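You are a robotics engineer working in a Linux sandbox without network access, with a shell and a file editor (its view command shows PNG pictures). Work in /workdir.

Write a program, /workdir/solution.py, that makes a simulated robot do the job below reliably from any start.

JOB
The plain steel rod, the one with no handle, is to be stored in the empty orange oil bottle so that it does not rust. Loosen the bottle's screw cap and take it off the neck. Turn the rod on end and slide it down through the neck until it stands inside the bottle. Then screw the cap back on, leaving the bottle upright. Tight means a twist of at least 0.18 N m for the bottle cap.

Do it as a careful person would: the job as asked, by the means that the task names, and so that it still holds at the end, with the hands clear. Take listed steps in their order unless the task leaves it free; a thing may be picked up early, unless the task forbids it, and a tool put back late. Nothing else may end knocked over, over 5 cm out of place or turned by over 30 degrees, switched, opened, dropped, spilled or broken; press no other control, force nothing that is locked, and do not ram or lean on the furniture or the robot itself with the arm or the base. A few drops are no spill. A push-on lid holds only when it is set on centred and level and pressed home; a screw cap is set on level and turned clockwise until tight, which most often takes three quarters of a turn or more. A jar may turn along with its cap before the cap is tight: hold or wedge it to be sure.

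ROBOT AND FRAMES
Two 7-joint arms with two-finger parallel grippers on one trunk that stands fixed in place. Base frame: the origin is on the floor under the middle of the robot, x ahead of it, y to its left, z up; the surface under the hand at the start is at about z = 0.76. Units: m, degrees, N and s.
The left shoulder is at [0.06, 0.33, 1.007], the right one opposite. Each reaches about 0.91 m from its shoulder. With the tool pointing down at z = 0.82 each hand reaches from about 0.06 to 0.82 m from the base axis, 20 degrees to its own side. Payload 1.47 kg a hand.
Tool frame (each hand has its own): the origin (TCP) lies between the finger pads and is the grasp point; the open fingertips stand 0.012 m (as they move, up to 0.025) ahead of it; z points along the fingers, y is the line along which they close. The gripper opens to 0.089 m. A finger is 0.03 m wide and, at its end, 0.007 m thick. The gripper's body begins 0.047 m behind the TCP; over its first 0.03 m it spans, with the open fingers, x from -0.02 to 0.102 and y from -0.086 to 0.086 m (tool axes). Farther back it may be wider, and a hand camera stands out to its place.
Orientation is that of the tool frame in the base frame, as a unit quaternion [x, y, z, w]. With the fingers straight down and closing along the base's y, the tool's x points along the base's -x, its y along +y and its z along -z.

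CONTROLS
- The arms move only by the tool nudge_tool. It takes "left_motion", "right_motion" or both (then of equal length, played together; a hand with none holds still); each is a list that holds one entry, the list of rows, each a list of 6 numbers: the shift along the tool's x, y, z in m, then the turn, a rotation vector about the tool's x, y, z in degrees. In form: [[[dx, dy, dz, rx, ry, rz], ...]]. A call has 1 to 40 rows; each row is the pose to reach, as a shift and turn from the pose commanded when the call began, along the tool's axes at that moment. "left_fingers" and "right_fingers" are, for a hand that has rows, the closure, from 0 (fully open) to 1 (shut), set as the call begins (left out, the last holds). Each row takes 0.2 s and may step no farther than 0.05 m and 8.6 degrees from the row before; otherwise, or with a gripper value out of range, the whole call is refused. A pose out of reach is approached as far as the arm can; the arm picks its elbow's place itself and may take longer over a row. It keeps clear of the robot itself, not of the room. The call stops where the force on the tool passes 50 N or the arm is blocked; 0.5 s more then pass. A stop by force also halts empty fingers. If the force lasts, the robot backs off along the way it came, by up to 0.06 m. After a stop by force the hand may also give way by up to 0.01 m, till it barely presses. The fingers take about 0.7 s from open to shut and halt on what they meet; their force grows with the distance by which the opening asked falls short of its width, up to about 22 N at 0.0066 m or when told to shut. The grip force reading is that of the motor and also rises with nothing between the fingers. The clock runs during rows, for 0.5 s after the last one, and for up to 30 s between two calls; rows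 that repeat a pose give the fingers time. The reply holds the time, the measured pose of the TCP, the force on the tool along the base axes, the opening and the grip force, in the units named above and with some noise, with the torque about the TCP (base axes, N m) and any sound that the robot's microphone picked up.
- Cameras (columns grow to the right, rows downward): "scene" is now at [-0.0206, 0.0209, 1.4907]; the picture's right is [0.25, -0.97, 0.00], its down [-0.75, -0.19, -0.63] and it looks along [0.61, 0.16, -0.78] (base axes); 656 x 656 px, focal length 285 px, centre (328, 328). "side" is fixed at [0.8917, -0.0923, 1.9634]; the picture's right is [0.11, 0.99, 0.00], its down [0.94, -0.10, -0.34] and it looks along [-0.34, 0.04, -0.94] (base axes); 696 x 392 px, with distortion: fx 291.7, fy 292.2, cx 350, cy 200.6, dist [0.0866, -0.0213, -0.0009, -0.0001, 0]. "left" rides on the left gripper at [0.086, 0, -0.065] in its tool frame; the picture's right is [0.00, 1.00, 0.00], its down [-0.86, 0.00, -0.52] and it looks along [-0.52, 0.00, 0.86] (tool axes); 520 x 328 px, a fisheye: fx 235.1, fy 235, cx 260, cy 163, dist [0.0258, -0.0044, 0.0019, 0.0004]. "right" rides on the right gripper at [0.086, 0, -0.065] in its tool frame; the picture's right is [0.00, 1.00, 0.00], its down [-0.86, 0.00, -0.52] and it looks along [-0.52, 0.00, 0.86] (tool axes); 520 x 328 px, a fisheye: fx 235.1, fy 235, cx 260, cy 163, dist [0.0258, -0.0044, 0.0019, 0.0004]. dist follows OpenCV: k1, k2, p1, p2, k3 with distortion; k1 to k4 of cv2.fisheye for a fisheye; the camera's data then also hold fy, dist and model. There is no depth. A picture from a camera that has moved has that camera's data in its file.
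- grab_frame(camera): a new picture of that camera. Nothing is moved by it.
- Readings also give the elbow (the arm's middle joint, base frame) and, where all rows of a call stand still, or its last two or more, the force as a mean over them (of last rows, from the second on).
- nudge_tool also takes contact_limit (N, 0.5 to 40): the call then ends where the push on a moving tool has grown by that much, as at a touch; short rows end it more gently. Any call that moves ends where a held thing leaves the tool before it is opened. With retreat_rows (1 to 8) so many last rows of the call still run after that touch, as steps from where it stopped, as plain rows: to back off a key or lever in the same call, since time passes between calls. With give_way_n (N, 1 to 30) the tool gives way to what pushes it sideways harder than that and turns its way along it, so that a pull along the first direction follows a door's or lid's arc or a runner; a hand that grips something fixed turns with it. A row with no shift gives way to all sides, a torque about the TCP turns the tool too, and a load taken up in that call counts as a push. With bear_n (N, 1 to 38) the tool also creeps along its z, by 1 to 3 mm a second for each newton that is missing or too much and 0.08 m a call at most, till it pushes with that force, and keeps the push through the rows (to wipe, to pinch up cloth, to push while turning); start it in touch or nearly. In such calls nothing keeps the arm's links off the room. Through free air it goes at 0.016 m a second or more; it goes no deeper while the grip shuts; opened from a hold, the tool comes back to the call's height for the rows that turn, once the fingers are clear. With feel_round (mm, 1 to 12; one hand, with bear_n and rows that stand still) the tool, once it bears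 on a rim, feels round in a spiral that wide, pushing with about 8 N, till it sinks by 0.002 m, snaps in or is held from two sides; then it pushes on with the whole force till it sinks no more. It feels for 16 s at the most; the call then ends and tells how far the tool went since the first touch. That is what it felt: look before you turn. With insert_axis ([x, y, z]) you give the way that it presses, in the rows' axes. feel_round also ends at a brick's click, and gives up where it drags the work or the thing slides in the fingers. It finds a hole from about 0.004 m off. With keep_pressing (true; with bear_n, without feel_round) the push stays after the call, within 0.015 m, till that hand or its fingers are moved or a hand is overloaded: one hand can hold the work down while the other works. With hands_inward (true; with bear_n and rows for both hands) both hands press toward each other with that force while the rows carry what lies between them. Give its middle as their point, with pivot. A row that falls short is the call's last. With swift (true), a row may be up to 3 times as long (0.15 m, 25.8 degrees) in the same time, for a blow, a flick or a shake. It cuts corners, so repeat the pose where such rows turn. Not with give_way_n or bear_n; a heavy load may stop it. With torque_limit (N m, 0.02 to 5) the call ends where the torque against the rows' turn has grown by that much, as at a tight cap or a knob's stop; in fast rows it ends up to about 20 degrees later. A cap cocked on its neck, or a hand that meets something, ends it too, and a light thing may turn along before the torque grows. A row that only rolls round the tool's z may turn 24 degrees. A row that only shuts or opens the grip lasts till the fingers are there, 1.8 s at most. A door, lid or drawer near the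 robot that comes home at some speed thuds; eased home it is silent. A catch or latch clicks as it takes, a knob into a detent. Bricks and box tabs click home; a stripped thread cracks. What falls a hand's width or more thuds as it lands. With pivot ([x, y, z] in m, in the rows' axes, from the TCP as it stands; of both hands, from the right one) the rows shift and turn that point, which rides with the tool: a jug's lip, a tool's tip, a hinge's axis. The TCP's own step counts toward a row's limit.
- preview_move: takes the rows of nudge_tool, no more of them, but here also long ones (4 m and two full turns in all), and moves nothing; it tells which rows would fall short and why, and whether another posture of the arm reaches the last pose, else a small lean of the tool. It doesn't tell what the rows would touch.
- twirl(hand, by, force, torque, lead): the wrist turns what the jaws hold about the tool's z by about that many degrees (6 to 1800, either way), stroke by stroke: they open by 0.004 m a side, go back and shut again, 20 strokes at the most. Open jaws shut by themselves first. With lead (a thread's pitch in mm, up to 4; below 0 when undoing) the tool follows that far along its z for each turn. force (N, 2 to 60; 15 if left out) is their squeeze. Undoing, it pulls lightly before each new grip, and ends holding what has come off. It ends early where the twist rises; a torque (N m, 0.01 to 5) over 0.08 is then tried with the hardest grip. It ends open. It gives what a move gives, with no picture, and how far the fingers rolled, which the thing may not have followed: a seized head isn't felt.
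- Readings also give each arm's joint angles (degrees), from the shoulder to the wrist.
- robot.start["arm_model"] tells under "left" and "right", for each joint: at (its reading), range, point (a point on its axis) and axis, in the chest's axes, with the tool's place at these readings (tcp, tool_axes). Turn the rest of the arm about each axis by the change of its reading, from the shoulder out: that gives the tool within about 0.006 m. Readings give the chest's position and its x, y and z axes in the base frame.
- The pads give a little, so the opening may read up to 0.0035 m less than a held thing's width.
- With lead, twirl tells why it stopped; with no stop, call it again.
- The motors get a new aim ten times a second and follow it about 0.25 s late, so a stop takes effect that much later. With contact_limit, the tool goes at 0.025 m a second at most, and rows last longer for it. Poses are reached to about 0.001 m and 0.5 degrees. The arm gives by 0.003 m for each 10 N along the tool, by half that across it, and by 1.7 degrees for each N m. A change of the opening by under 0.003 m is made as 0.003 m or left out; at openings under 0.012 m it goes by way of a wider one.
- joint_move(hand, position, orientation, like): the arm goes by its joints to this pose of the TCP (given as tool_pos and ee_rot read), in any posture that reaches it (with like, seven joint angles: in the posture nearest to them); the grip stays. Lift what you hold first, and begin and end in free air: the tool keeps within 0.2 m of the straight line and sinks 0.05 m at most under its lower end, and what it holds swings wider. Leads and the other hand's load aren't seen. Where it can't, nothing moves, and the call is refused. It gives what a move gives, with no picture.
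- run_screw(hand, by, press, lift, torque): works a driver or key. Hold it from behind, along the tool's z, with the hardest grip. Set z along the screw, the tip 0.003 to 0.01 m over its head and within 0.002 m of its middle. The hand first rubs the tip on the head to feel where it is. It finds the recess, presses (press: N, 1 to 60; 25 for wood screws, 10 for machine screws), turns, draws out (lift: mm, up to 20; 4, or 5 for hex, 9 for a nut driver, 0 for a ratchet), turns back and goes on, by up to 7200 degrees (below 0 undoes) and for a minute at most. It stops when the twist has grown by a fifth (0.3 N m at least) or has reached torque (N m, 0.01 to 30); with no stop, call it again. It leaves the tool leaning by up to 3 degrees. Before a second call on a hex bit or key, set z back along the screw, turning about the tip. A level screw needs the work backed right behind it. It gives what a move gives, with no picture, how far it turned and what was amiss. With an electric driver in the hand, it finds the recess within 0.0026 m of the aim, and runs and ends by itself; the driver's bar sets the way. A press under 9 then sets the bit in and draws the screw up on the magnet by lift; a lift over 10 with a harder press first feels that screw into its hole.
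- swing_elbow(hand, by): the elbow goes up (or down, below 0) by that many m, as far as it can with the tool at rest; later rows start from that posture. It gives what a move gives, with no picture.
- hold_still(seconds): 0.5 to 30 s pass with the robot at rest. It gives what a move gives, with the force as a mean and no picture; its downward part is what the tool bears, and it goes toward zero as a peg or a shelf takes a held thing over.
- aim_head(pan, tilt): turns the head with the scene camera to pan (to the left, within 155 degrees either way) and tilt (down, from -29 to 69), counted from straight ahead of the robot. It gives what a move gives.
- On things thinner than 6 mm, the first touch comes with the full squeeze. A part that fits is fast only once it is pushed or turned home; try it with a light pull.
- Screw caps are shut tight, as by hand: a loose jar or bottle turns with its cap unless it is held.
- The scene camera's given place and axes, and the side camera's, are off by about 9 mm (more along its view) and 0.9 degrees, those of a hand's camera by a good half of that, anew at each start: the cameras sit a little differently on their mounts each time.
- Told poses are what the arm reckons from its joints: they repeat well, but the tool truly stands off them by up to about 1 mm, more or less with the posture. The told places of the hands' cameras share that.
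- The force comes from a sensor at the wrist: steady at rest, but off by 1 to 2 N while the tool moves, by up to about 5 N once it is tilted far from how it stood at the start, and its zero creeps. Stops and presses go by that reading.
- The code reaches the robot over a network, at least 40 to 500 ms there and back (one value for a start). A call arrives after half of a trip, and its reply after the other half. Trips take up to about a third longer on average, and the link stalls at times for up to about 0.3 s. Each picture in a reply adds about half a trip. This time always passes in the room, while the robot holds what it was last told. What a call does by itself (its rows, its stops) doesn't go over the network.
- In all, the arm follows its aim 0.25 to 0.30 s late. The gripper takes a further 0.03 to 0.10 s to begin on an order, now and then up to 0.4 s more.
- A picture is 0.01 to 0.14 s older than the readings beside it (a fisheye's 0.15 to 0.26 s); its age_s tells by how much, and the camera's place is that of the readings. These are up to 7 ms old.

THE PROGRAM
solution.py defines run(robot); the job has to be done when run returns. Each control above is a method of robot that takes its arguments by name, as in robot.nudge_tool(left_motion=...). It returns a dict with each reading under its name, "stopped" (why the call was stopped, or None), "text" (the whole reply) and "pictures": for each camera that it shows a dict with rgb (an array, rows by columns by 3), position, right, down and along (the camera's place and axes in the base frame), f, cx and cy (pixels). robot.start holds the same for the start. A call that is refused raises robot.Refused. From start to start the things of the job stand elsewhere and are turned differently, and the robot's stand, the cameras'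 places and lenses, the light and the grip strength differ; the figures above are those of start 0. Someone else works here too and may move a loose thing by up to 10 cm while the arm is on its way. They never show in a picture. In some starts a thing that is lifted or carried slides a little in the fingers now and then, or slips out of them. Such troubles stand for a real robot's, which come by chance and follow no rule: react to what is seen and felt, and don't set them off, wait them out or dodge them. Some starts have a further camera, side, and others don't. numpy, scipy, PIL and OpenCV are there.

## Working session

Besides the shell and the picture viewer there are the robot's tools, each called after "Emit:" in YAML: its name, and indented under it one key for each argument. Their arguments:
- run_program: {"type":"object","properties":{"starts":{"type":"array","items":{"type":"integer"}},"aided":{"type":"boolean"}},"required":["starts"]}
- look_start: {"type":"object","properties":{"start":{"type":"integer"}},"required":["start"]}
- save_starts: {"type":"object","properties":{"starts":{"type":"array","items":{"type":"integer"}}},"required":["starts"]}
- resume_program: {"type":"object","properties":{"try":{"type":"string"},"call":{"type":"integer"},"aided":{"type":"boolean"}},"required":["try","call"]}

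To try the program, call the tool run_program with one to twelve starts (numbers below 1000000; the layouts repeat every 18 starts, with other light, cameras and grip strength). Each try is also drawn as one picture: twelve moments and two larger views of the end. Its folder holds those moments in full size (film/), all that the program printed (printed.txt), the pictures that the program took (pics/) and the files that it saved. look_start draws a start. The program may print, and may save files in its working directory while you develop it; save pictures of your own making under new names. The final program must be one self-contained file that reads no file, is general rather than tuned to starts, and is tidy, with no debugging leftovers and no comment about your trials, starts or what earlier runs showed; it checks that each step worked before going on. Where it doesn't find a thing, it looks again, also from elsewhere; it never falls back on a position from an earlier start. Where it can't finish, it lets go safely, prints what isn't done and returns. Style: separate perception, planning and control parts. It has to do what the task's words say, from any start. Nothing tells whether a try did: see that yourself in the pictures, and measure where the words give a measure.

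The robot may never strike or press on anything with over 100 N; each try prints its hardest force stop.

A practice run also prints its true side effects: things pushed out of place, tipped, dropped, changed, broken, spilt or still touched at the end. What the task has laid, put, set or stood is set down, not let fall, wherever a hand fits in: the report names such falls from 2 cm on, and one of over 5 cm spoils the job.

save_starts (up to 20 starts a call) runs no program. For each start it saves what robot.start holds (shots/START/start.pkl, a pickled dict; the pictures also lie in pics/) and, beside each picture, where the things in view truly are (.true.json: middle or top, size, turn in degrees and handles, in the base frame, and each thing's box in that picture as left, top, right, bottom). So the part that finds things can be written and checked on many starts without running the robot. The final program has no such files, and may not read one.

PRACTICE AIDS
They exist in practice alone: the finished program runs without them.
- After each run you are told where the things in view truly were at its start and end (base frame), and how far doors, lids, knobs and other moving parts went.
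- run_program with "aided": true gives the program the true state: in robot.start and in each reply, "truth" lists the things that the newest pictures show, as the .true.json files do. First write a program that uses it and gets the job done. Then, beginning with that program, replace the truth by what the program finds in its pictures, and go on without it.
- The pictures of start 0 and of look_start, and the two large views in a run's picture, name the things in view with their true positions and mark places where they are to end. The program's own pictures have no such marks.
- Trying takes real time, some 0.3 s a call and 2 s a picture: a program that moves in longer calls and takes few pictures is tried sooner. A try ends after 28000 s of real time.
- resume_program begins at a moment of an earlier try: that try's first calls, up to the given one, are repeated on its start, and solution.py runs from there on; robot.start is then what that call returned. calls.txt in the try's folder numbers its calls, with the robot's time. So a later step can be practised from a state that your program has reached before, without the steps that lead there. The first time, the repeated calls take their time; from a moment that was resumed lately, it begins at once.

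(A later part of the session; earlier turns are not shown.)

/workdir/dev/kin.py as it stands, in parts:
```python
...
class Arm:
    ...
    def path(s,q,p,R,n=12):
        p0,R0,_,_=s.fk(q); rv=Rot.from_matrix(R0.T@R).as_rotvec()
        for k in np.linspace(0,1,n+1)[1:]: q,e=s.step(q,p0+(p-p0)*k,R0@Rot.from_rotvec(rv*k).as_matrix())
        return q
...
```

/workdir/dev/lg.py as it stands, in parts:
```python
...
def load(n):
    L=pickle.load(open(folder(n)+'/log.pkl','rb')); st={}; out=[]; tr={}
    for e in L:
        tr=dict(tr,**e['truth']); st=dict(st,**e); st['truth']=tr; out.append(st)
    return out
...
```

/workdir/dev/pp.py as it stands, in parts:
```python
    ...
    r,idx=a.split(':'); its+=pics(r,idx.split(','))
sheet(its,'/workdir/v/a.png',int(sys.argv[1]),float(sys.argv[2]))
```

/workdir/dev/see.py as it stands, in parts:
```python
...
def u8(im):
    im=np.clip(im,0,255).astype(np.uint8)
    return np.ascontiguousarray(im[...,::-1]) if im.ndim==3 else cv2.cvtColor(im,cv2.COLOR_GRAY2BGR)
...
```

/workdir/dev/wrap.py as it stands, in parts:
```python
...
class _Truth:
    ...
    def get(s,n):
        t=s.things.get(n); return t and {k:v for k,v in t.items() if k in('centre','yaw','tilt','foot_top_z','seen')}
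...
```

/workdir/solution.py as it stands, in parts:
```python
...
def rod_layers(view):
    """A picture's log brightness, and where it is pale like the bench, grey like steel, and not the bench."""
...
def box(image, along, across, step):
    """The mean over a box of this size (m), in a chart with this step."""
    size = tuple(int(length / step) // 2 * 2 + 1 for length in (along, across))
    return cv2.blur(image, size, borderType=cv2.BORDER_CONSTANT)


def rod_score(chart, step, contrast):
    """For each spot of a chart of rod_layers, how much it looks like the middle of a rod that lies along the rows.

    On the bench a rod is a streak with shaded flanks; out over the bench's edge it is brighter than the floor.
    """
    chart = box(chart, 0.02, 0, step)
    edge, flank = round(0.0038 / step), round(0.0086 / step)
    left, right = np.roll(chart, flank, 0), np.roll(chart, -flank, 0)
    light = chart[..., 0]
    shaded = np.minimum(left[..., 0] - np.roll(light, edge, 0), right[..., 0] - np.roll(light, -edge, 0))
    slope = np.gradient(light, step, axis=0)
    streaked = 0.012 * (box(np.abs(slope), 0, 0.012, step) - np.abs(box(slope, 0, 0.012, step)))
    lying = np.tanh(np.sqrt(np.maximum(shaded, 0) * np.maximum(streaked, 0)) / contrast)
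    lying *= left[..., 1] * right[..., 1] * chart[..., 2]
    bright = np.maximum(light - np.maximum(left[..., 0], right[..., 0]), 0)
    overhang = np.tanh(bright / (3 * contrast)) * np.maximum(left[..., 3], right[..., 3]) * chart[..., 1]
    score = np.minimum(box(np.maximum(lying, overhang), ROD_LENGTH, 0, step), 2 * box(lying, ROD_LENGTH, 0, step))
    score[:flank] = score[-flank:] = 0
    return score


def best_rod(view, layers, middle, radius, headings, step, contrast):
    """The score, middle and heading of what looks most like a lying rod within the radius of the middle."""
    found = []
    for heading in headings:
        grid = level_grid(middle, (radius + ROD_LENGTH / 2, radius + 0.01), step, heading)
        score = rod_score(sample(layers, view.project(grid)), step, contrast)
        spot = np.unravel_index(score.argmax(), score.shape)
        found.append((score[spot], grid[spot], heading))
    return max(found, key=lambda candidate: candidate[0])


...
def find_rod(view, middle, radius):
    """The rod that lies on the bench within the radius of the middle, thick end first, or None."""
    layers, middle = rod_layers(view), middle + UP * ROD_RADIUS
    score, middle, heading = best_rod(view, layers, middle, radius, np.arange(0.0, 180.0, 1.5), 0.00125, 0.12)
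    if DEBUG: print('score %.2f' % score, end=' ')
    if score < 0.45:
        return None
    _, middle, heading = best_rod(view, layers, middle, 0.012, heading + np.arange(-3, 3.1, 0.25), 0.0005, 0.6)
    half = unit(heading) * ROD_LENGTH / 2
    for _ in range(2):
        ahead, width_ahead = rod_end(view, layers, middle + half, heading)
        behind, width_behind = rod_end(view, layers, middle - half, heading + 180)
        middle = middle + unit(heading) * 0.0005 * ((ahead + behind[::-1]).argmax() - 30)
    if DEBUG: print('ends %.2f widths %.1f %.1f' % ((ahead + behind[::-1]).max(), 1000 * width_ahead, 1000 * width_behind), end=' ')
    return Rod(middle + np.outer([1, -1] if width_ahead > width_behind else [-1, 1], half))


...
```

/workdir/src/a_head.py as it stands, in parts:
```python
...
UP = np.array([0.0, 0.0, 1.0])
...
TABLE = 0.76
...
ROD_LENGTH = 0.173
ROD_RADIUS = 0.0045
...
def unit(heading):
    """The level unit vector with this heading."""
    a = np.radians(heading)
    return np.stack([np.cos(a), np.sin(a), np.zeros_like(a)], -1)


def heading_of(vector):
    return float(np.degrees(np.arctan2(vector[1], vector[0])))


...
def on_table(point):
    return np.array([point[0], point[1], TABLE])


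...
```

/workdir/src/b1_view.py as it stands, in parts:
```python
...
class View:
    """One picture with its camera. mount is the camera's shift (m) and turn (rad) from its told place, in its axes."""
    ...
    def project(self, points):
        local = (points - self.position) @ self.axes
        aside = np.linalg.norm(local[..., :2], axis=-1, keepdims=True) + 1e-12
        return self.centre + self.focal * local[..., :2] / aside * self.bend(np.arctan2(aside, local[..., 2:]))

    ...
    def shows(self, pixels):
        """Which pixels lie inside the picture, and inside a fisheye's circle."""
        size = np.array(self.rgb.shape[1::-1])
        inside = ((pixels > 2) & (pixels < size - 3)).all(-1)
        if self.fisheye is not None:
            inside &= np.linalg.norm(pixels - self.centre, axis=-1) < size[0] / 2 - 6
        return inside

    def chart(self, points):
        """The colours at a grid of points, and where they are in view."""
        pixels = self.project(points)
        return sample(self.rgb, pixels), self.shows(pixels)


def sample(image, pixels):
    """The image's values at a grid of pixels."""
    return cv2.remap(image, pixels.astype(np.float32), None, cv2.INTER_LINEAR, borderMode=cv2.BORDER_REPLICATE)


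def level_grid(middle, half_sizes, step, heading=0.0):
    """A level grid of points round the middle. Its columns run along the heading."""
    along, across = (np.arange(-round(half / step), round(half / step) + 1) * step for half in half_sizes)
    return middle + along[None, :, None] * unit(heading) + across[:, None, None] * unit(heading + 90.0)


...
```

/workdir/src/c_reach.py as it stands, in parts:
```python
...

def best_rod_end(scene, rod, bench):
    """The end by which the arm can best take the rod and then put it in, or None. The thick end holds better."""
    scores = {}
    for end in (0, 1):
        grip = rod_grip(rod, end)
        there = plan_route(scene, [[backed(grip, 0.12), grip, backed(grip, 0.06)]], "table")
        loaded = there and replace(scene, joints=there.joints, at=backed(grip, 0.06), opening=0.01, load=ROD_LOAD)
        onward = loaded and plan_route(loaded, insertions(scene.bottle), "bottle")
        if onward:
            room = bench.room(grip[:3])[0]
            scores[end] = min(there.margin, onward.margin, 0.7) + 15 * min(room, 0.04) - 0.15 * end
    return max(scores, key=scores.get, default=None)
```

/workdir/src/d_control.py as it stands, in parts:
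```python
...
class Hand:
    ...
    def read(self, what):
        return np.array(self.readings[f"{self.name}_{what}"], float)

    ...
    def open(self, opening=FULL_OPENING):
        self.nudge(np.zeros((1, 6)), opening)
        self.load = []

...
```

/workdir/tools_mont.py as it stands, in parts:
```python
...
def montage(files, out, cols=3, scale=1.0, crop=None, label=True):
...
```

```bash
cd /workdir && cat > dev/t_rodset.py <<'E'
import sys,io,contextlib,time; sys.path.insert(0,'/workdir/dev')
import see
from see import *
from multiprocessing import Pool
if len(sys.argv)>1 and sys.argv[1]!='-': exec(open(sys.argv[1]).read(),see.__dict__)
S=pickle.load(open('/workdir/v/rodset.pkl','rb'))
def test(k):
    s=S[k]; v=View(s['p'],s['m']); E=s['ends']; u=(E[1]-E[0])/ROD_LENGTH; w=np.cross(UP,u); mid=on_table(E.mean(0))
    vis=v.shows(v.project(np.linspace(*E,20))).mean(); h=s['tcp'][2]-TABLE
    kind='far' if h>.2 else 'near' if h>.1 else 'close'
    middle,rad=(on_table(s['tcp']),.22) if kind=='far' else (mid+[.02,.01,0],.13) if kind=='near' else (mid+[.005,.005,0],.04)
    lay=see.rod_layers(v); hs=np.arange(0,180,1.5); tr=0; fa=0
    for hd in hs:
        g=level_grid(middle+UP*ROD_RADIUS,(rad+ROD_LENGTH/2,rad+.01),.00125,hd); sc=see.rod_score(sample(lay,v.project(g)),.00125,see.__dict__.get('C1',.12))
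        d=g-E.mean(0); ends=[d+k*unit(float(hd))*.06 for k in(-1,1)]; ac=np.maximum(*[np.abs(e@w) for e in ends])
        t=(ac<.004)&(np.abs(d@u)<.1)
        if t.any(): tr=max(tr,sc[t].max())
        f=np.minimum(*[np.abs(e@w) for e in ends])>.005
        fa=max(fa,sc[f&(np.abs(d@w)>.005)].max())
    f=see.find_rod(v,middle,rad); r=[np.nan]*4
    if f is not None:
        flip=np.linalg.norm(f.ends[0]-E[0])>np.linalg.norm(f.ends[1]-E[0]); F=f.ends[::-1] if flip else f.ends
        r=[flip,1000*(F[0]-E[0])@u,*(1000*(F-E)@w)]
    return (s['run'],s['i'],kind,vis,tr,fa,*r)
if __name__=='__main__':
    cv2.setNumThreads(1); t=time.time()
    R=Pool(2).map(test,range(len(S)))
    for kind in('far','near','close'):
        A=np.array([r[3:] for r in R if r[2]==kind],float); ok=A[:,1]>0.1
        print(kind,len(A),'true',np.percentile(A[ok,1],[0,10,50]).round(2),'false',np.percentile(A[:,2],[50,90,100]).round(2),'flips',np.nansum(A[:,3]),'along',np.nanpercentile(np.abs(A[:,4]),[50,90,100]).round(1),'across',np.nanpercentile(np.abs(A[:,5:]).max(1),[50,90,100]).round(1))
    for r in R:
        if r[4]<r[5]+.25 or not abs(r[7])<15 or not max(abs(r[8]),abs(r[9]))<3: print('%s:%d %s vis %.1f true %.2f false %.2f flip %.0f al %.0f ac %.1f %.1f'%r)
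    print(time.time()-t)
E
python3 dev/t_rodset.py
```

```text
far 48 true [0.33 0.59 0.81] false [0.74 0.92 0.95] flips 10.0 along [ 1.  15.3 83.6] across [1.1 4.9 8.5]
near 39 true [0.18 0.81 0.99] false [0.76 0.88 0.92] flips 5.0 along [0.7 1.3 2.3] across [0.9 2.1 6.9]
close 34 true [0.13 0.5  0.95] false [0.6  0.78 0.9 ] flips 11.0 along [ 2.1 13.8 82.2] across [ 1.5  3.9 10.4]
12_10:43 far vis 0.0 true 0.00 false 0.29 flip nan al nan ac nan nan
12_10:46 far vis 0.3 true 0.38 false 0.28 flip nan al nan ac nan nan
12_10:51 near vis 1.0 true 1.00 false 0.82 flip 0 al 1 ac 1.0 1.0
12_10:59 near vis 1.0 true 0.99 false 0.74 flip 0 al 0 ac 0.1 0.9
12_10:62 close vis 1.0 true 0.82 false 0.63 flip 1 al -4 ac -0.7 -2.2
12_11:44 far vis 0.7 true 0.62 false 0.57 flip 1 al -41 ac -0.5 0.2
12_11:52 near vis 1.0 true 0.94 false 0.89 flip 1 al -1 ac 0.0 0.8
12_11:55 close vis 1.0 true 0.93 false 0.76 flip 0 al 3 ac 7.2 0.4
12_11:60 near vis 1.0 true 0.99 false 0.92 flip 0 al -1 ac -0.4 1.1
12_11:63 close vis 1.0 true 0.94 false 0.78 flip 1 al 3 ac -0.4 1.1
12_12:46 far vis 1.0 true 0.99 false 0.90 flip 0 al -0 ac 1.3 1.3
12_12:49 far vis 1.0 true 0.96 false 0.86 flip 0 al -1 ac 1.8 1.0
12_12:57 close vis 1.0 true 0.99 false 0.59 flip 0 al 2 ac 1.6 3.9
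12_12:62 near vis 1.0 true 1.00 false 0.87 flip 0 al -0 ac 0.9 0.9
12_12:65 close vis 1.0 true 1.00 false 0.76 flip 1 al -4 ac 0.4 1.2
12_2:46 far vis 0.1 true 0.00 false 0.27 flip nan al nan ac nan nan
12_2:49 far vis 1.0 true 0.86 false 0.70 flip 1 al 2 ac -0.4 -1.9
12_2:53 near vis 1.0 true 0.77 false 0.73 flip 0 al 1 ac 1.4 -0.1
12_2:56 close vis 1.0 true 0.24 false 0.32 flip nan al nan ac nan nan
12_2:61 near vis 1.0 true 0.39 false 0.46 flip 1 al 0 ac -6.9 -0.1
12_4:45 far vis 1.0 true 0.90 false 0.77 flip 0 al -1 ac -0.7 -0.7
12_4:48 far vis 1.0 true 0.75 false 0.78 flip 1 al -2 ac 4.1 5.6
12_4:52 near vis 1.0 true 1.00 false 0.76 flip 0 al 0 ac -0.5 1.0
12_4:55 close vis 1.0 true 1.00 false 0.79 flip 0 al 0 ac -0.4 1.1
12_4:60 near vis 1.0 true 0.94 false 0.71 flip 0 al -0 ac -0.9 -0.2
12_5:46 far vis 1.0 true 0.80 false 0.68 flip 0 al -0 ac -0.5 1.0
12_5:49 far vis 1.0 true 0.98 false 0.83 flip 0 al -1 ac 0.4 1.1
12_5:56 close vis 1.0 true 0.58 false 0.58 flip 0 al -14 ac 0.4 3.4
12_5:61 near vis 1.0 true 0.18 false 0.28 flip nan al nan ac nan nan
12_6:46 far vis 1.0 true 0.61 false 0.68 flip 0 al -1 ac 0.6 1.3
12_6:49 far vis 1.0 true 0.68 false 0.46 flip 0 al -0 ac 0.2 0.2
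12_7:46 far vis 0.3 true 0.33 false 0.33 flip nan al nan ac nan nan
12_7:49 far vis 1.0 true 0.73 false 0.88 flip 0 al 2 ac 0.4 -1.1
12_7:53 near vis 1.0 true 0.93 false 0.76 flip 0 al 2 ac 1.4 -0.9
12_7:56 close vis 1.0 true 0.75 false 0.65 flip 0 al 2 ac -1.7 -0.2
12_7:61 near vis 1.0 true 0.99 false 0.80 flip 0 al 1 ac -0.6 -1.4
12_7:65 close vis 1.0 true 0.83 false 0.57 flip 0 al -12 ac -1.0 -3.3
12_8:48 far vis 1.0 true 0.98 false 0.92 flip 0 al -0 ac 0.3 -2.0
12_8:51 far vis 1.0 true 0.99 false 0.88 flip 0 al -1 ac -0.7 -1.5
12_8:56 near vis 1.0 true 1.00 false 0.84 flip 0 al -0 ac -0.1 -0.8
12_8:64 near vis 1.0 true 0.95 false 0.80 flip 0 al -2 ac 0.6 -0.9
12_9:47 far vis 0.0 true 0.03 false 0.27 flip nan al nan ac nan nan
12_9:51 far vis 0.8 true 0.77 false 0.68 flip 1 al -29 ac -2.1 -0.6
12_9:55 near vis 1.0 true 0.91 false 0.69 flip 0 al 0 ac -0.2 0.6
12_9:63 near vis 1.0 true 1.00 false 0.84 flip 0 al -1 ac 0.2 -2.1
12_9:66 close vis 1.0 true 0.92 false 0.71 flip 1 al -1 ac -0.7 0.8
14_3:45 far vis 1.0 true 0.93 false 0.78 flip 0 al -1 ac -0.0 1.5
14_3:144 far vis 1.0 true 0.67 false 0.89 flip 0 al -1 ac 8.5 6.2
14_3:148 near vis 1.0 true 0.97 false 0.80 flip 1 al -0 ac 0.5 3.5
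14_3:151 close vis 1.0 true 0.48 false 0.56 flip 0 al 82 ac 0.1 3.9
14_3:173 far vis 1.0 true 0.54 false 0.73 flip 0 al -2 ac 1.9 -0.3
14_3:176 near vis 1.0 true 0.97 false 0.84 flip 0 al -1 ac 2.1 -0.1
15_0:44 far vis 1.0 true 1.00 false 0.85 flip 0 al -0 ac 0.8 -0.7
15_0:149 far vis 1.0 true 0.99 false 0.78 flip 0 al 1 ac -0.6 -0.6
15_0:153 near vis 1.0 true 1.00 false 0.77 flip 0 al 1 ac -0.5 0.3
15_0:187 near vis 1.0 true 1.00 false 0.87 flip 0 al 1 ac 0.7 0.7
15_2:42 far vis 0.5 true 0.58 false 0.52 flip 1 al -84 ac -1.2 -0.5
15_2:110 far vis 0.8 true 0.88 false 0.75 flip 0 al -18 ac -0.2 -1.0
15_2:113 near vis 1.0 true 0.71 false 0.76 flip 1 al 2 ac 0.4 1.1
15_2:116 close vis 1.0 true 0.60 false 0.76 flip 0 al -19 ac 6.8 7.6
15_2:142 far vis 1.0 true 0.92 false 0.95 flip 0 al -1 ac 0.5 0.5
15_2:145 near vis 1.0 true 1.00 false 0.90 flip 0 al -0 ac -0.5 -0.5
15_2:148 close vis 1.0 true 0.99 false 0.90 flip 1 al -8 ac -1.1 -0.4
15_4:42 far vis 1.0 true 0.74 false 0.81 flip 1 al -1 ac 4.8 7.0
15_4:100 far vis 1.0 true 0.90 false 0.72 flip 0 al -1 ac -0.8 -0.1
15_4:103 near vis 1.0 true 1.00 false 0.89 flip 0 al -1 ac -0.6 -0.6
15_4:106 close vis 1.0 true 1.00 false 0.85 flip 0 al 0 ac -0.9 0.6
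15_4:134 far vis 1.0 true 0.68 false 0.71 flip 1 al -0 ac -0.0 -1.6
15_5:43 far vis 1.0 true 0.79 false 0.92 flip 0 al -1 ac 0.5 1.2
15_5:100 far vis 1.0 true 0.77 false 0.92 flip 0 al -1 ac 0.3 -0.4
15_5:103 near vis 1.0 true 0.99 false 0.82 flip 0 al -1 ac -0.6 0.9
16_4:43 far vis 1.0 true 0.68 false 0.80 flip 0 al -1 ac 5.5 7.7
16_4:115 far vis 1.0 true 0.90 false 0.72 flip 0 al -1 ac -0.9 -0.1
16_4:119 near vis 1.0 true 1.00 false 0.88 flip 0 al -1 ac -0.1 -0.1
16_4:149 far vis 1.0 true 0.82 false 0.68 flip 1 al 0 ac 1.0 -2.0
16_4:152 near vis 1.0 true 0.97 false 0.81 flip 0 al -0 ac 0.7 0.7
16_4:155 close vis 1.0 true 0.13 false 0.18 flip nan al nan ac nan nan
16_4:177 far vis 0.9 true 0.86 false 0.73 flip 0 al 5 ac -0.2 1.3
16_4:181 near vis 1.0 true 1.00 false 0.75 flip 0 al -1 ac 0.3 1.1
16_4:184 close vis 1.0 true 0.99 false 0.74 flip 0 al 1 ac 0.2 1.0
16_4:212 far vis 1.0 true 0.81 false 0.62 flip 1 al 0 ac 0.4 -1.1
16_4:217 near vis 1.0 true 0.83 false 0.63 flip 0 al 0 ac 0.8 0.1
16_4:220 close vis 1.0 true 0.46 false 0.67 flip 1 al 37 ac -8.2 -10.4
16_4:247 near vis 1.0 true 0.81 false 0.57 flip 0 al 1 ac -0.1 -0.1
16_4:367 near vis 1.0 true 0.95 false 0.79 flip 0 al 0 ac 0.8 -2.2
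16_5:45 far vis 1.0 true 0.68 false 0.94 flip 0 al -1 ac -8.5 -4.7
16_5:98 far vis 1.0 true 0.84 false 0.90 flip 0 al -1 ac 0.8 0.8
16_5:104 close vis 1.0 true 0.54 false 0.57 flip 0 al 1 ac 0.2 2.5
16_5:128 far vis 1.0 true 0.81 false 0.92 flip 0 al -1 ac -0.2 -1.0
16_6:43 far vis 1.0 true 0.66 false 0.74 flip 0 al -1 ac -0.8 0.7
16_6:114 far vis 1.0 true 0.72 false 0.82 flip 0 al -1 ac -0.5 1.0
16_6:118 near vis 1.0 true 0.97 false 0.75 flip 0 al 0 ac 0.5 0.5
16_7:41 far vis 0.6 true 0.48 false 0.55 flip 0 al 71 ac 0.3 -1.9
16_7:108 far vis 1.0 true 0.94 false 0.80 flip 0 al -0 ac 1.8 -1.2
182.978657245636
```

```bash
cd /workdir && cat > /tmp/d.py <<'E'
import sys; sys.path.insert(0,'/workdir/dev')
from see import *
S=pickle.load(open('/workdir/v/rodset.pkl','rb'))
want='12_11:55 12_2:53 12_2:56 12_2:61 12_4:48 12_5:56 12_5:61 12_6:46 12_7:49 14_3:144 14_3:151 14_3:173 15_2:113 15_2:116 15_4:42 16_4:220 16_5:45 16_5:104 16_6:43 15_0:153 12_8:56'.split()
ims=[]
for s in S:
    if '%s:%d'%(s['run'],s['i']) not in want: continue
    v=View(s['p'],s['m']); E=s['ends']; g=level_grid(on_table(E.mean(0))+UP*ROD_RADIUS,(0.105,0.02),0.0005,heading_of(E[1]-E[0]))
    im=u8(v.chart(g)[0]); li=np.log(v.chart(g)[0].mean(-1)+10); pl=np.full((81,100,3),255,np.uint8)
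    for a,c in((slice(120,200),(255,0,0)),(slice(260,340),(0,0,255))):
        pr=li[:,a].mean(1); pr=50+(pr-np.median(pr))*60; cv2.polylines(pl,[np.c_[pr,np.arange(81)].astype(np.int32)],False,c)
    cv2.putText(im,'%s:%d'%(s['run'],s['i']),(3,12),0,0.45,(0,255,255),1); ims.append(np.hstack([im,pl]))
montage(ims,'/workdir/v/a.png',3)
E
python3 /tmp/d.py
```

```text
(no output)
```

View /workdir/v/a.png

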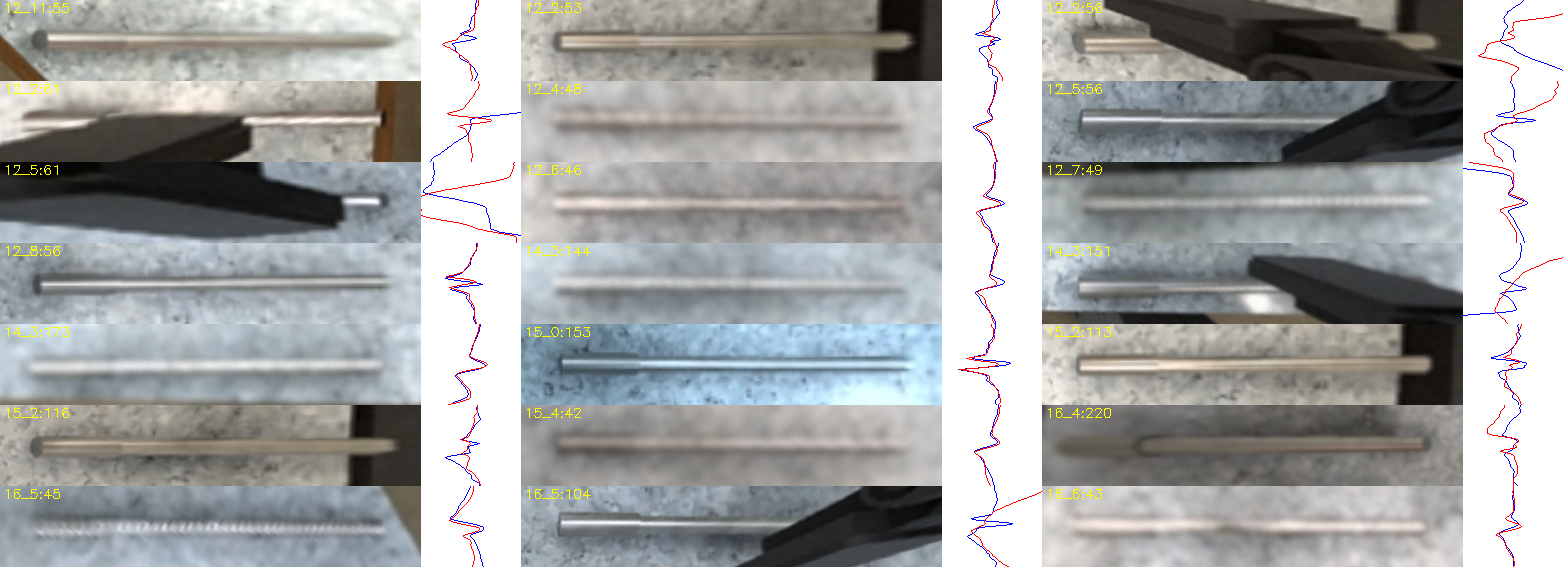

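```bash
cd /workdir && cat > dev/t_rodset2.py <<'E'
import sys,io,contextlib,time; sys.path.insert(0,'/workdir/dev')
import see
from see import *
from multiprocessing import Pool
S=pickle.load(open('/workdir/v/rodset.pkl','rb'))
SKIP='12_2:56 12_2:61 12_5:56 12_5:61 14_3:151 16_5:104 16_4:155'.split()
def prep():
    out=[]
    for s in S:
        v=View(s['p'],s['m']); E=s['ends']; h=s['tcp'][2]-TABLE; name='%s:%d'%(s['run'],s['i'])
        if name in SKIP or v.shows(v.project(np.linspace(*E,20))).mean()<.9: continue
        lay=rod_layers(v); mid=on_table(E.mean(0))+UP*ROD_RADIUS; hd=heading_of(E[1]-E[0])
        out.append((name,'far' if h>.2 else 'near' if h>.1 else 'close',[[sample(lay,v.project(level_grid(mid,(0.1,0.045),st,hd+t))) for t in ts] for st,ts in((.00125,(-1,0,1)),(.0005,np.arange(-3,3.1,.5)))]))
    return out
D=prep()
def ev(f,c1,c2,show=True):
    R=[]
    for name,kind,(co,fi) in D:
        sc=np.array([f(c,.00125,c1)[:,80-8:80+9].max(1) for c in co]).max(0); y=(np.arange(len(sc))-len(sc)//2)*1.25
        s2=np.array([f(c,.0005,c2)[:,200] for c in fi]); y2=(np.arange(s2.shape[1])-s2.shape[1]//2)*.5; s2[:,np.abs(y2)>22]=0
        a,b=np.unravel_index(s2.argmax(),s2.shape); t=np.arange(-3,3.1,.5)[a]
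        R.append((name,kind,sc[np.abs(y)<3].max(),sc[(np.abs(y)>5.5)&(np.abs(y)<15)].max(),sc[(np.abs(y)>20)&(np.abs(y)<28)].max(),y2[b],t,s2[:,np.abs(y2)>4].max()/s2[:,np.abs(y2)<2.1].max()))
    for kind in('far','near','close'):
        A=np.array([r[2:] for r in R if r[1]==kind])
        print('  %-5s'%kind,'true',np.percentile(A[:,0],[0,10,50]).round(2),'ghost',np.percentile(A[:,1],[50,100]).round(2),'tex',np.percentile(A[:,2],[50,100]).round(2),'off',np.percentile(np.abs(A[:,3]),[50,90,100]).round(1),'turn',np.percentile(np.abs(A[:,4]),[50,90,100]),'ratio',np.percentile(A[:,5],[50,90,100]).round(2))
    if show: print('   ',[(r[0],r[5],r[6],round(float(r[7]),2)) for r in R if abs(r[5])>2.5 or r[7]>.85])
E
cat > /tmp/d.py <<'E'
import sys; sys.path.insert(0,'/workdir/dev')
from t_rodset2 import *
np.set_printoptions(legacy='1.25')
print('old'); ev(rod_score,.12,.6)
def mk(L,lo,hi,olo,ohi,wo,bw,mix):
    def f(chart,step,contrast):
        chart=box(chart,L,0,step); light=chart[...,0]
        slope=np.gradient(light,step,axis=0); sharp=0.012*np.abs(slope-box(slope,0,bw,step))
        def sides(im,a,b):
            im=box(im,0,b-a,step); k=round((a+b)/2/step); return np.array([np.roll(im,k,0),np.roll(im,-k,0)])
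        two=sides(sharp,lo,hi).min(0)-wo*sides(sharp,olo,ohi).mean(0)
        flank=round(0.0086/step); left,right=np.roll(chart,flank,0),np.roll(chart,-flank,0)
        lying=np.tanh(np.maximum(two,0)/contrast)*left[...,2]*right[...,2]*chart[...,2]
        return box(lying,ROD_LENGTH,0,step)
    return f
for a in [(.02,.001,.006,.008,.013,1,.012,0),(.03,.001,.006,.008,.013,1,.012,0),(.03,.002,.006,.008,.013,1,.012,0),(.03,.003,.006,.008,.013,1,.012,0),(.03,.002,.006,.007,.012,1,.008,0),(.03,.002,.006,.008,.013,.5,.012,0)]:
    print(a); ev(mk(*a),.12,.6)
E
python3 /tmp/d.py
```

```text
old
  far   true [0.36 0.72 0.87] ghost [0.78 0.95] tex [0.05 0.13] off [0.5 5.3 7.5] turn [0.5  0.65 1.  ] ratio [0.69 1.06 1.46]
  near  true [0.71 0.93 0.99] ghost [0.81 0.92] tex [0.09 0.21] off [0.5 1.  2. ] turn [0.5 0.5 1. ] ratio [0.55 0.72 0.8 ]
  close true [0.48 0.77 0.95] ghost [0.68 0.92] tex [0.13 0.21] off [1.  2.5 9. ] turn [0.5 1.  1.5] ratio [0.51 0.84 1.27]
    [('12_11:55', 1.5, 1.5, 0.93), ('12_4:48', 5.0, 0.5, 1.22), ('12_7:49', -0.5, -0.5, 0.88), ('14_3:144', 7.5, -0.5, 1.46), ('14_3:173', 0.5, -0.5, 0.87), ('15_2:116', 7.5, 0.5, 1.14), ('15_2:142', 0.5, 0.0, 0.93), ('15_4:42', 6.0, 0.5, 1.08), ('15_5:43', 1.0, 0.5, 0.9), ('16_4:43', 6.5, 1.0, 1.06), ('16_4:220', -9.0, -1.0, 1.27), ('16_5:45', -6.5, 1.0, 1.09), ('16_5:128', -0.5, -0.5, 0.86), ('16_6:43', 0.0, 0.5, 0.94), ('16_6:114', 0.0, 0.5, 0.86)]
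(0.02, 0.001, 0.006, 0.008, 0.013, 1, 0.012, 0)
  far   true [0.9  0.99 1.  ] ghost [0.11 0.44] tex [0.09 0.97] off [0.5 1.  1. ] turn [0.5 1.  1. ] ratio [0.38 0.46 0.92]
  near  true [0.8  0.96 1.  ] ghost [0.08 0.27] tex [0.12 0.5 ] off [0.5 1.2 3. ] turn [0.5 1.  1.5] ratio [0.37 0.47 0.72]
  close true [0.76 0.84 0.98] ghost [0.13 0.33] tex [0.32 0.37] off [0.5 1.1 2. ] turn [0.5 0.6 1.5] ratio [0.36 0.53 0.75]
    [('12_7:49', 0.0, -0.5, 0.92), ('12_9:55', -3.0, -1.5, 0.72)]
(0.03, 0.001, 0.006, 0.008, 0.013, 1, 0.012, 0)
  far   true [0.87 0.99 1.  ] ghost [0.09 0.42] tex [0.07 0.96] off [0.5 1.  1.5] turn [0.5 1.  1.5] ratio [0.37 0.46 0.94]
  near  true [0.82 0.96 1.  ] ghost [0.07 0.26] tex [0.1 0.5] off [0.5 1.  1.5] turn [0.5 1.  1.5] ratio [0.36 0.47 0.67]
  close true [0.79 0.87 0.98] ghost [0.12 0.33] tex [0.33 0.37] off [0.5 1.5 2. ] turn [0.5 0.6 1.5] ratio [0.36 0.54 0.72]
    [('12_7:49', 0.0, -0.5, 0.94)]
(0.03, 0.002, 0.006, 0.008, 0.013, 1, 0.012, 0)
  far   true [0.87 0.99 1.  ] ghost [0.03 0.36] tex [0.07 0.95] off [0.5 1.  2. ] turn [0.5 0.5 1. ] ratio [0.36 0.43 0.99]
  near  true [0.79 0.96 1.  ] ghost [0.04 0.24] tex [0.1  0.48] off [0.5 1.2 1.5] turn [0.5 0.7 1.5] ratio [0.34 0.46 0.57]
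  close true [0.76 0.84 0.99] ghost [0.11 0.43] tex [0.32 0.37] off [0.5 1.1 2. ] turn [0.5 1.  1.5] ratio [0.39 0.55 0.63]
    [('12_7:49', 0.0, -0.5, 0.99)]
(0.03, 0.003, 0.006, 0.008, 0.013, 1, 0.012, 0)
  far   true [0.86 0.96 0.99] ghost [0.   0.29] tex [0.06 0.79] off [ 1.   1.5 17. ] turn [0.25 0.5  2.  ] ratio [0.34 0.46 1.17]
  near  true [0.7  0.91 0.99] ghost [0.01 0.11] tex [0.1  0.29] off [0.5 1.  1.5] turn [0.5 1.  2. ] ratio [0.33 0.44 0.58]
  close true [0.68 0.76 0.92] ghost [0.06 0.18] tex [0.24 0.31] off [0.5 1.5 3. ] turn [0.5 1.  2. ] ratio [0.4  0.58 0.74]
    [('12_12:57', 3.0, -0.5, 0.74), ('12_7:49', -17.0, -2.0, 1.17)]
(0.03, 0.002, 0.006, 0.007, 0.012, 1, 0.008, 0)
  far   true [0.87 0.98 0.99] ghost [0.01 0.24] tex [0.05 0.78] off [0.5 1.  1.5] turn [0.5 0.5 1. ] ratio [0.31 0.36 0.81]
  near  true [0.82 0.92 1.  ] ghost [0.02 0.24] tex [0.09 0.39] off [0.5 1.5 2. ] turn [0.5 1.  2. ] ratio [0.29 0.38 0.6 ]
  close true [0.71 0.85 0.98] ghost [0.08 0.17] tex [0.29 0.36] off [0.5 1.5 2. ] turn [0.5 1.  1.5] ratio [0.3  0.46 0.63]
    []
(0.03, 0.002, 0.006, 0.008, 0.013, 0.5, 0.012, 0)
  far   true [0.87 0.99 1.  ] ghost [0.18 0.48] tex [0.17 0.98] off [0.5 1.  2. ] turn [0.5 0.5 1. ] ratio [0.41 0.53 0.97]
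  near  true [0.88 0.98 1.  ] ghost [0.19 0.45] tex [0.26 0.53] off [0.5 1.2 1.5] turn [0.5 0.7 1.5] ratio [0.39 0.54 0.64]
  close true [0.86 0.93 0.99] ghost [0.31 0.66] tex [0.43 0.52] off [0.5 1.1 2. ] turn [0.5 1.  1.5] ratio [0.46 0.64 0.72]
    [('12_7:49', 0.0, -0.5, 0.97)]
```

```bash
cd /workdir && python3 - <<'E'
import re
s=open('src/b4_rod.py').read()
a=s.index('def rod_score'); b=s.index('def best_rod')
new='''def rod_score(chart, step, contrast):
    """For each spot of a chart of rod_layers, how much it looks like the middle of a rod that lies along the rows.

    A rod has sharp straight streaks on both sides of its axis and none beyond. Part of it may overhang the bench.
    """
    def sides(image, inner, outer):
        image, shift = box(image, 0, outer - inner, step), round((inner + outer) / 2 / step)
        return np.array([np.roll(image, shift, 0), np.roll(image, -shift, 0)])

    light, bench, grey, floor = np.moveaxis(box(chart, 0.03, 0, step), -1, 0)
    slope = np.gradient(light, step, axis=0)
    sharp = np.abs(slope - box(slope, 0, 0.008, step))
    streaked = sides(sharp, 0.002, 0.006).min(0) - sides(sharp, 0.007, 0.012).mean(0)
    steel = np.tanh(np.maximum(streaked, 0) / contrast) * grey
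    lying, overhanging = (box(steel * sides(layer, 0.008, 0.01).prod(0), ROD_LENGTH, 0, step) for layer in (bench, floor))
    score, margin = lying + np.minimum(lying, overhanging), round(0.014 / step)
    score[:margin] = score[-margin:] = 0
    return score


'''
s=s[:a]+new+s[b:]
s=s.replace('radius + 0.01), step, heading)','radius + 0.014), step, heading)').replace('0.00125, 0.12)','0.00125, 12.0)').replace('0.0005, 0.6)','0.0005, 60.0)').replace('middle, 0.012, heading +','middle, 0.006, heading +')
open('src/b4_rod.py','w').write(s)
E
sed -i "s/see.__dict__.get('C1',.12)/12.0/; s/rad+.01),.00125/rad+.014),.00125/" dev/t_rodset.py; python3 dev/t_rodset.py
```

```text
far 48 true [0.33 0.72 0.99] false [0.86 0.96 0.98] flips 12.0 along [  1.1 126.  339.8] across [  1.3 125.8 536.3]
near 39 true [0.34 0.83 0.99] false [0.32 0.73 0.96] flips 3.0 along [0.7 1.4 6.2] across [1.  3.1 4.4]
close 34 true [0.16 0.44 0.94] false [0.28 0.33 0.37] flips 10.0 along [ 2.2 14.  61.9] across [1.2 3.2 7.2]
12_10:43 far vis 0.0 true 0.00 false 0.97 flip 1 al -102 ac -252.0 -423.2
12_10:46 far vis 0.3 true 0.33 false 0.94 flip 1 al -121 ac -116.5 -287.8
12_11:44 far vis 0.7 true 0.66 false 0.89 flip 0 al -56 ac -42.5 -161.5
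12_11:47 far vis 1.0 true 0.99 false 0.87 flip 0 al -1 ac 0.8 0.0
12_12:46 far vis 1.0 true 1.00 false 0.96 flip 0 al -1 ac 0.4 1.2
12_12:49 far vis 1.0 true 1.00 false 0.93 flip 0 al -1 ac 1.6 0.1
12_12:54 near vis 1.0 true 1.00 false 0.95 flip 0 al 1 ac 0.3 1.0
12_12:62 near vis 1.0 true 1.00 false 0.96 flip 0 al -0 ac 0.6 0.6
12_2:46 far vis 0.1 true 0.00 false 0.77 flip 1 al 144 ac 363.5 536.3
12_2:53 near vis 1.0 true 0.81 false 0.32 flip 0 al -6 ac -0.1 -3.2
12_2:56 close vis 1.0 true 0.26 false 0.19 flip nan al nan ac nan nan
12_2:61 near vis 1.0 true 0.40 false 0.30 flip nan al nan ac nan nan
12_4:45 far vis 1.0 true 0.99 false 0.77 flip 0 al -1 ac -1.2 0.3
12_4:48 far vis 1.0 true 0.96 false 0.79 flip 0 al -2 ac 0.8 2.3
12_5:46 far vis 1.0 true 0.99 false 0.92 flip 0 al -0 ac 0.1 0.9
12_5:49 far vis 1.0 true 0.99 false 0.94 flip 0 al -1 ac 1.0 0.3
12_5:56 close vis 1.0 true 0.43 false 0.27 flip 1 al -42 ac -3.8 0.7
12_5:61 near vis 1.0 true 0.34 false 0.24 flip nan al nan ac nan nan
12_6:46 far vis 1.0 true 0.99 false 0.85 flip 0 al -2 ac 0.8 0.8
12_6:49 far vis 1.0 true 0.95 false 0.88 flip 0 al -0 ac -0.4 0.4
12_6:62 near vis 1.0 true 0.99 false 0.82 flip 1 al -1 ac -0.2 0.6
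12_7:46 far vis 0.3 true 0.37 false 0.90 flip 1 al 340 ac -27.6 -34.4
12_7:49 far vis 1.0 true 0.98 false 0.81 flip 0 al 2 ac 0.9 -0.6
12_7:53 near vis 1.0 true 0.97 false 0.87 flip 0 al 2 ac 1.4 -0.9
12_7:56 close vis 1.0 true 0.78 false 0.37 flip 0 al 44 ac -1.1 0.4
12_7:65 close vis 1.0 true 0.55 false 0.31 flip 0 al -11 ac 0.1 -3.7
12_8:48 far vis 1.0 true 1.00 false 0.84 flip 0 al -0 ac 0.4 -2.6
12_8:64 near vis 1.0 true 0.96 false 0.31 flip 1 al -2 ac 4.4 -0.1
12_9:47 far vis 0.0 true 0.02 false 0.96 flip 1 al -139 ac 72.5 7.0
12_9:51 far vis 0.8 true 0.82 false 0.94 flip 1 al -44 ac 110.4 45.6
12_9:55 near vis 1.0 true 0.84 false 0.38 flip 0 al 0 ac -1.0 -3.3
14_3:144 far vis 1.0 true 0.98 false 0.86 flip 0 al -1 ac -0.2 1.3
14_3:151 close vis 1.0 true 0.10 false 0.22 flip nan al nan ac nan nan
14_3:176 near vis 1.0 true 1.00 false 0.51 flip 0 al -1 ac 3.0 0.0
15_0:116 far vis 1.0 true 1.00 false 0.87 flip 0 al -1 ac 0.8 0.1
15_0:184 far vis 1.0 true 1.00 false 0.85 flip 0 al 1 ac -0.3 -0.3
15_2:42 far vis 0.5 true 0.56 false 0.87 flip 1 al 152 ac 227.0 399.6
15_2:110 far vis 0.8 true 0.89 false 0.72 flip 0 al -18 ac 0.3 -0.4
15_2:113 near vis 1.0 true 0.82 false 0.34 flip 0 al 1 ac 0.6 -3.2
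15_2:116 close vis 1.0 true 0.74 false 0.27 flip 1 al 2 ac 3.1 -0.7
15_2:142 far vis 1.0 true 1.00 false 0.76 flip 0 al -1 ac -0.2 0.6
15_4:42 far vis 1.0 true 0.98 false 0.77 flip 0 al -1 ac -1.3 1.7
15_4:100 far vis 1.0 true 0.99 false 0.78 flip 0 al -1 ac -0.9 0.6
15_4:134 far vis 1.0 true 0.98 false 0.86 flip 1 al 0 ac 0.2 0.2
15_5:43 far vis 1.0 true 1.00 false 0.92 flip 0 al -1 ac 0.2 1.0
15_5:100 far vis 1.0 true 0.98 false 0.97 flip 0 al -1 ac 1.6 0.1
16_4:43 far vis 1.0 true 0.97 false 0.77 flip 0 al -1 ac -1.1 1.9
16_4:115 far vis 1.0 true 0.99 false 0.77 flip 0 al -1 ac -1.0 0.5
16_4:149 far vis 1.0 true 0.99 false 0.84 flip 1 al -0 ac 1.0 -0.5
16_4:155 close vis 1.0 true 0.16 false 0.15 flip nan al nan ac nan nan
16_4:177 far vis 0.9 true 0.90 false 0.77 flip 0 al 5 ac -0.2 1.3
16_4:220 close vis 1.0 true 0.39 false 0.25 flip nan al nan ac nan nan
16_4:243 far vis 1.0 true 1.00 false 0.76 flip 1 al 0 ac 0.8 -0.7
16_5:45 far vis 1.0 true 0.99 false 0.91 flip 0 al -1 ac -0.1 1.4
16_5:98 far vis 1.0 true 0.99 false 0.98 flip 0 al -1 ac 1.3 0.5
16_5:104 close vis 1.0 true 0.49 false 0.33 flip 1 al -62 ac -7.2 -0.4
16_5:128 far vis 1.0 true 0.99 false 0.97 flip 0 al -1 ac 1.9 -1.1
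16_6:43 far vis 1.0 true 0.97 false 0.95 flip 0 al -1 ac -0.7 0.8
16_6:114 far vis 1.0 true 0.99 false 0.89 flip 0 al -1 ac -0.2 0.5
16_6:118 near vis 1.0 true 1.00 false 0.52 flip 0 al 0 ac -3.1 1.4
16_7:41 far vis 0.6 true 0.52 false 0.89 flip 0 al 269 ac -25.7 -31.7
16_7:108 far vis 1.0 true 0.99 false 0.82 flip 0 al -0 ac 0.9 -0.6
163.41623997688293
```

```bash
cd /workdir && cat > /tmp/d.py <<'E'
import sys; sys.path.insert(0,'/workdir/dev')
from see import *
S=pickle.load(open('/workdir/v/rodset.pkl','rb'))
want='12_10:43 12_11:44 12_2:46 12_7:46 12_9:47 12_9:51 15_2:42 16_7:41 12_12:54'.split()
ims=[]
for s in S:
    if '%s:%d'%(s['run'],s['i']) not in want: continue
    v=View(s['p'],s['m']); f=find_rod(v,on_table(s['tcp']),.22); im=u8(v.rgb)
    for q in v.project(f.points): cv2.circle(im,tuple(int(a) for a in q),2,(0,255,0),-1)
    ims.append(im)
montage(ims,'/workdir/v/a.png',3)
E
python3 /tmp/d.py
```

```text
(no output)
```

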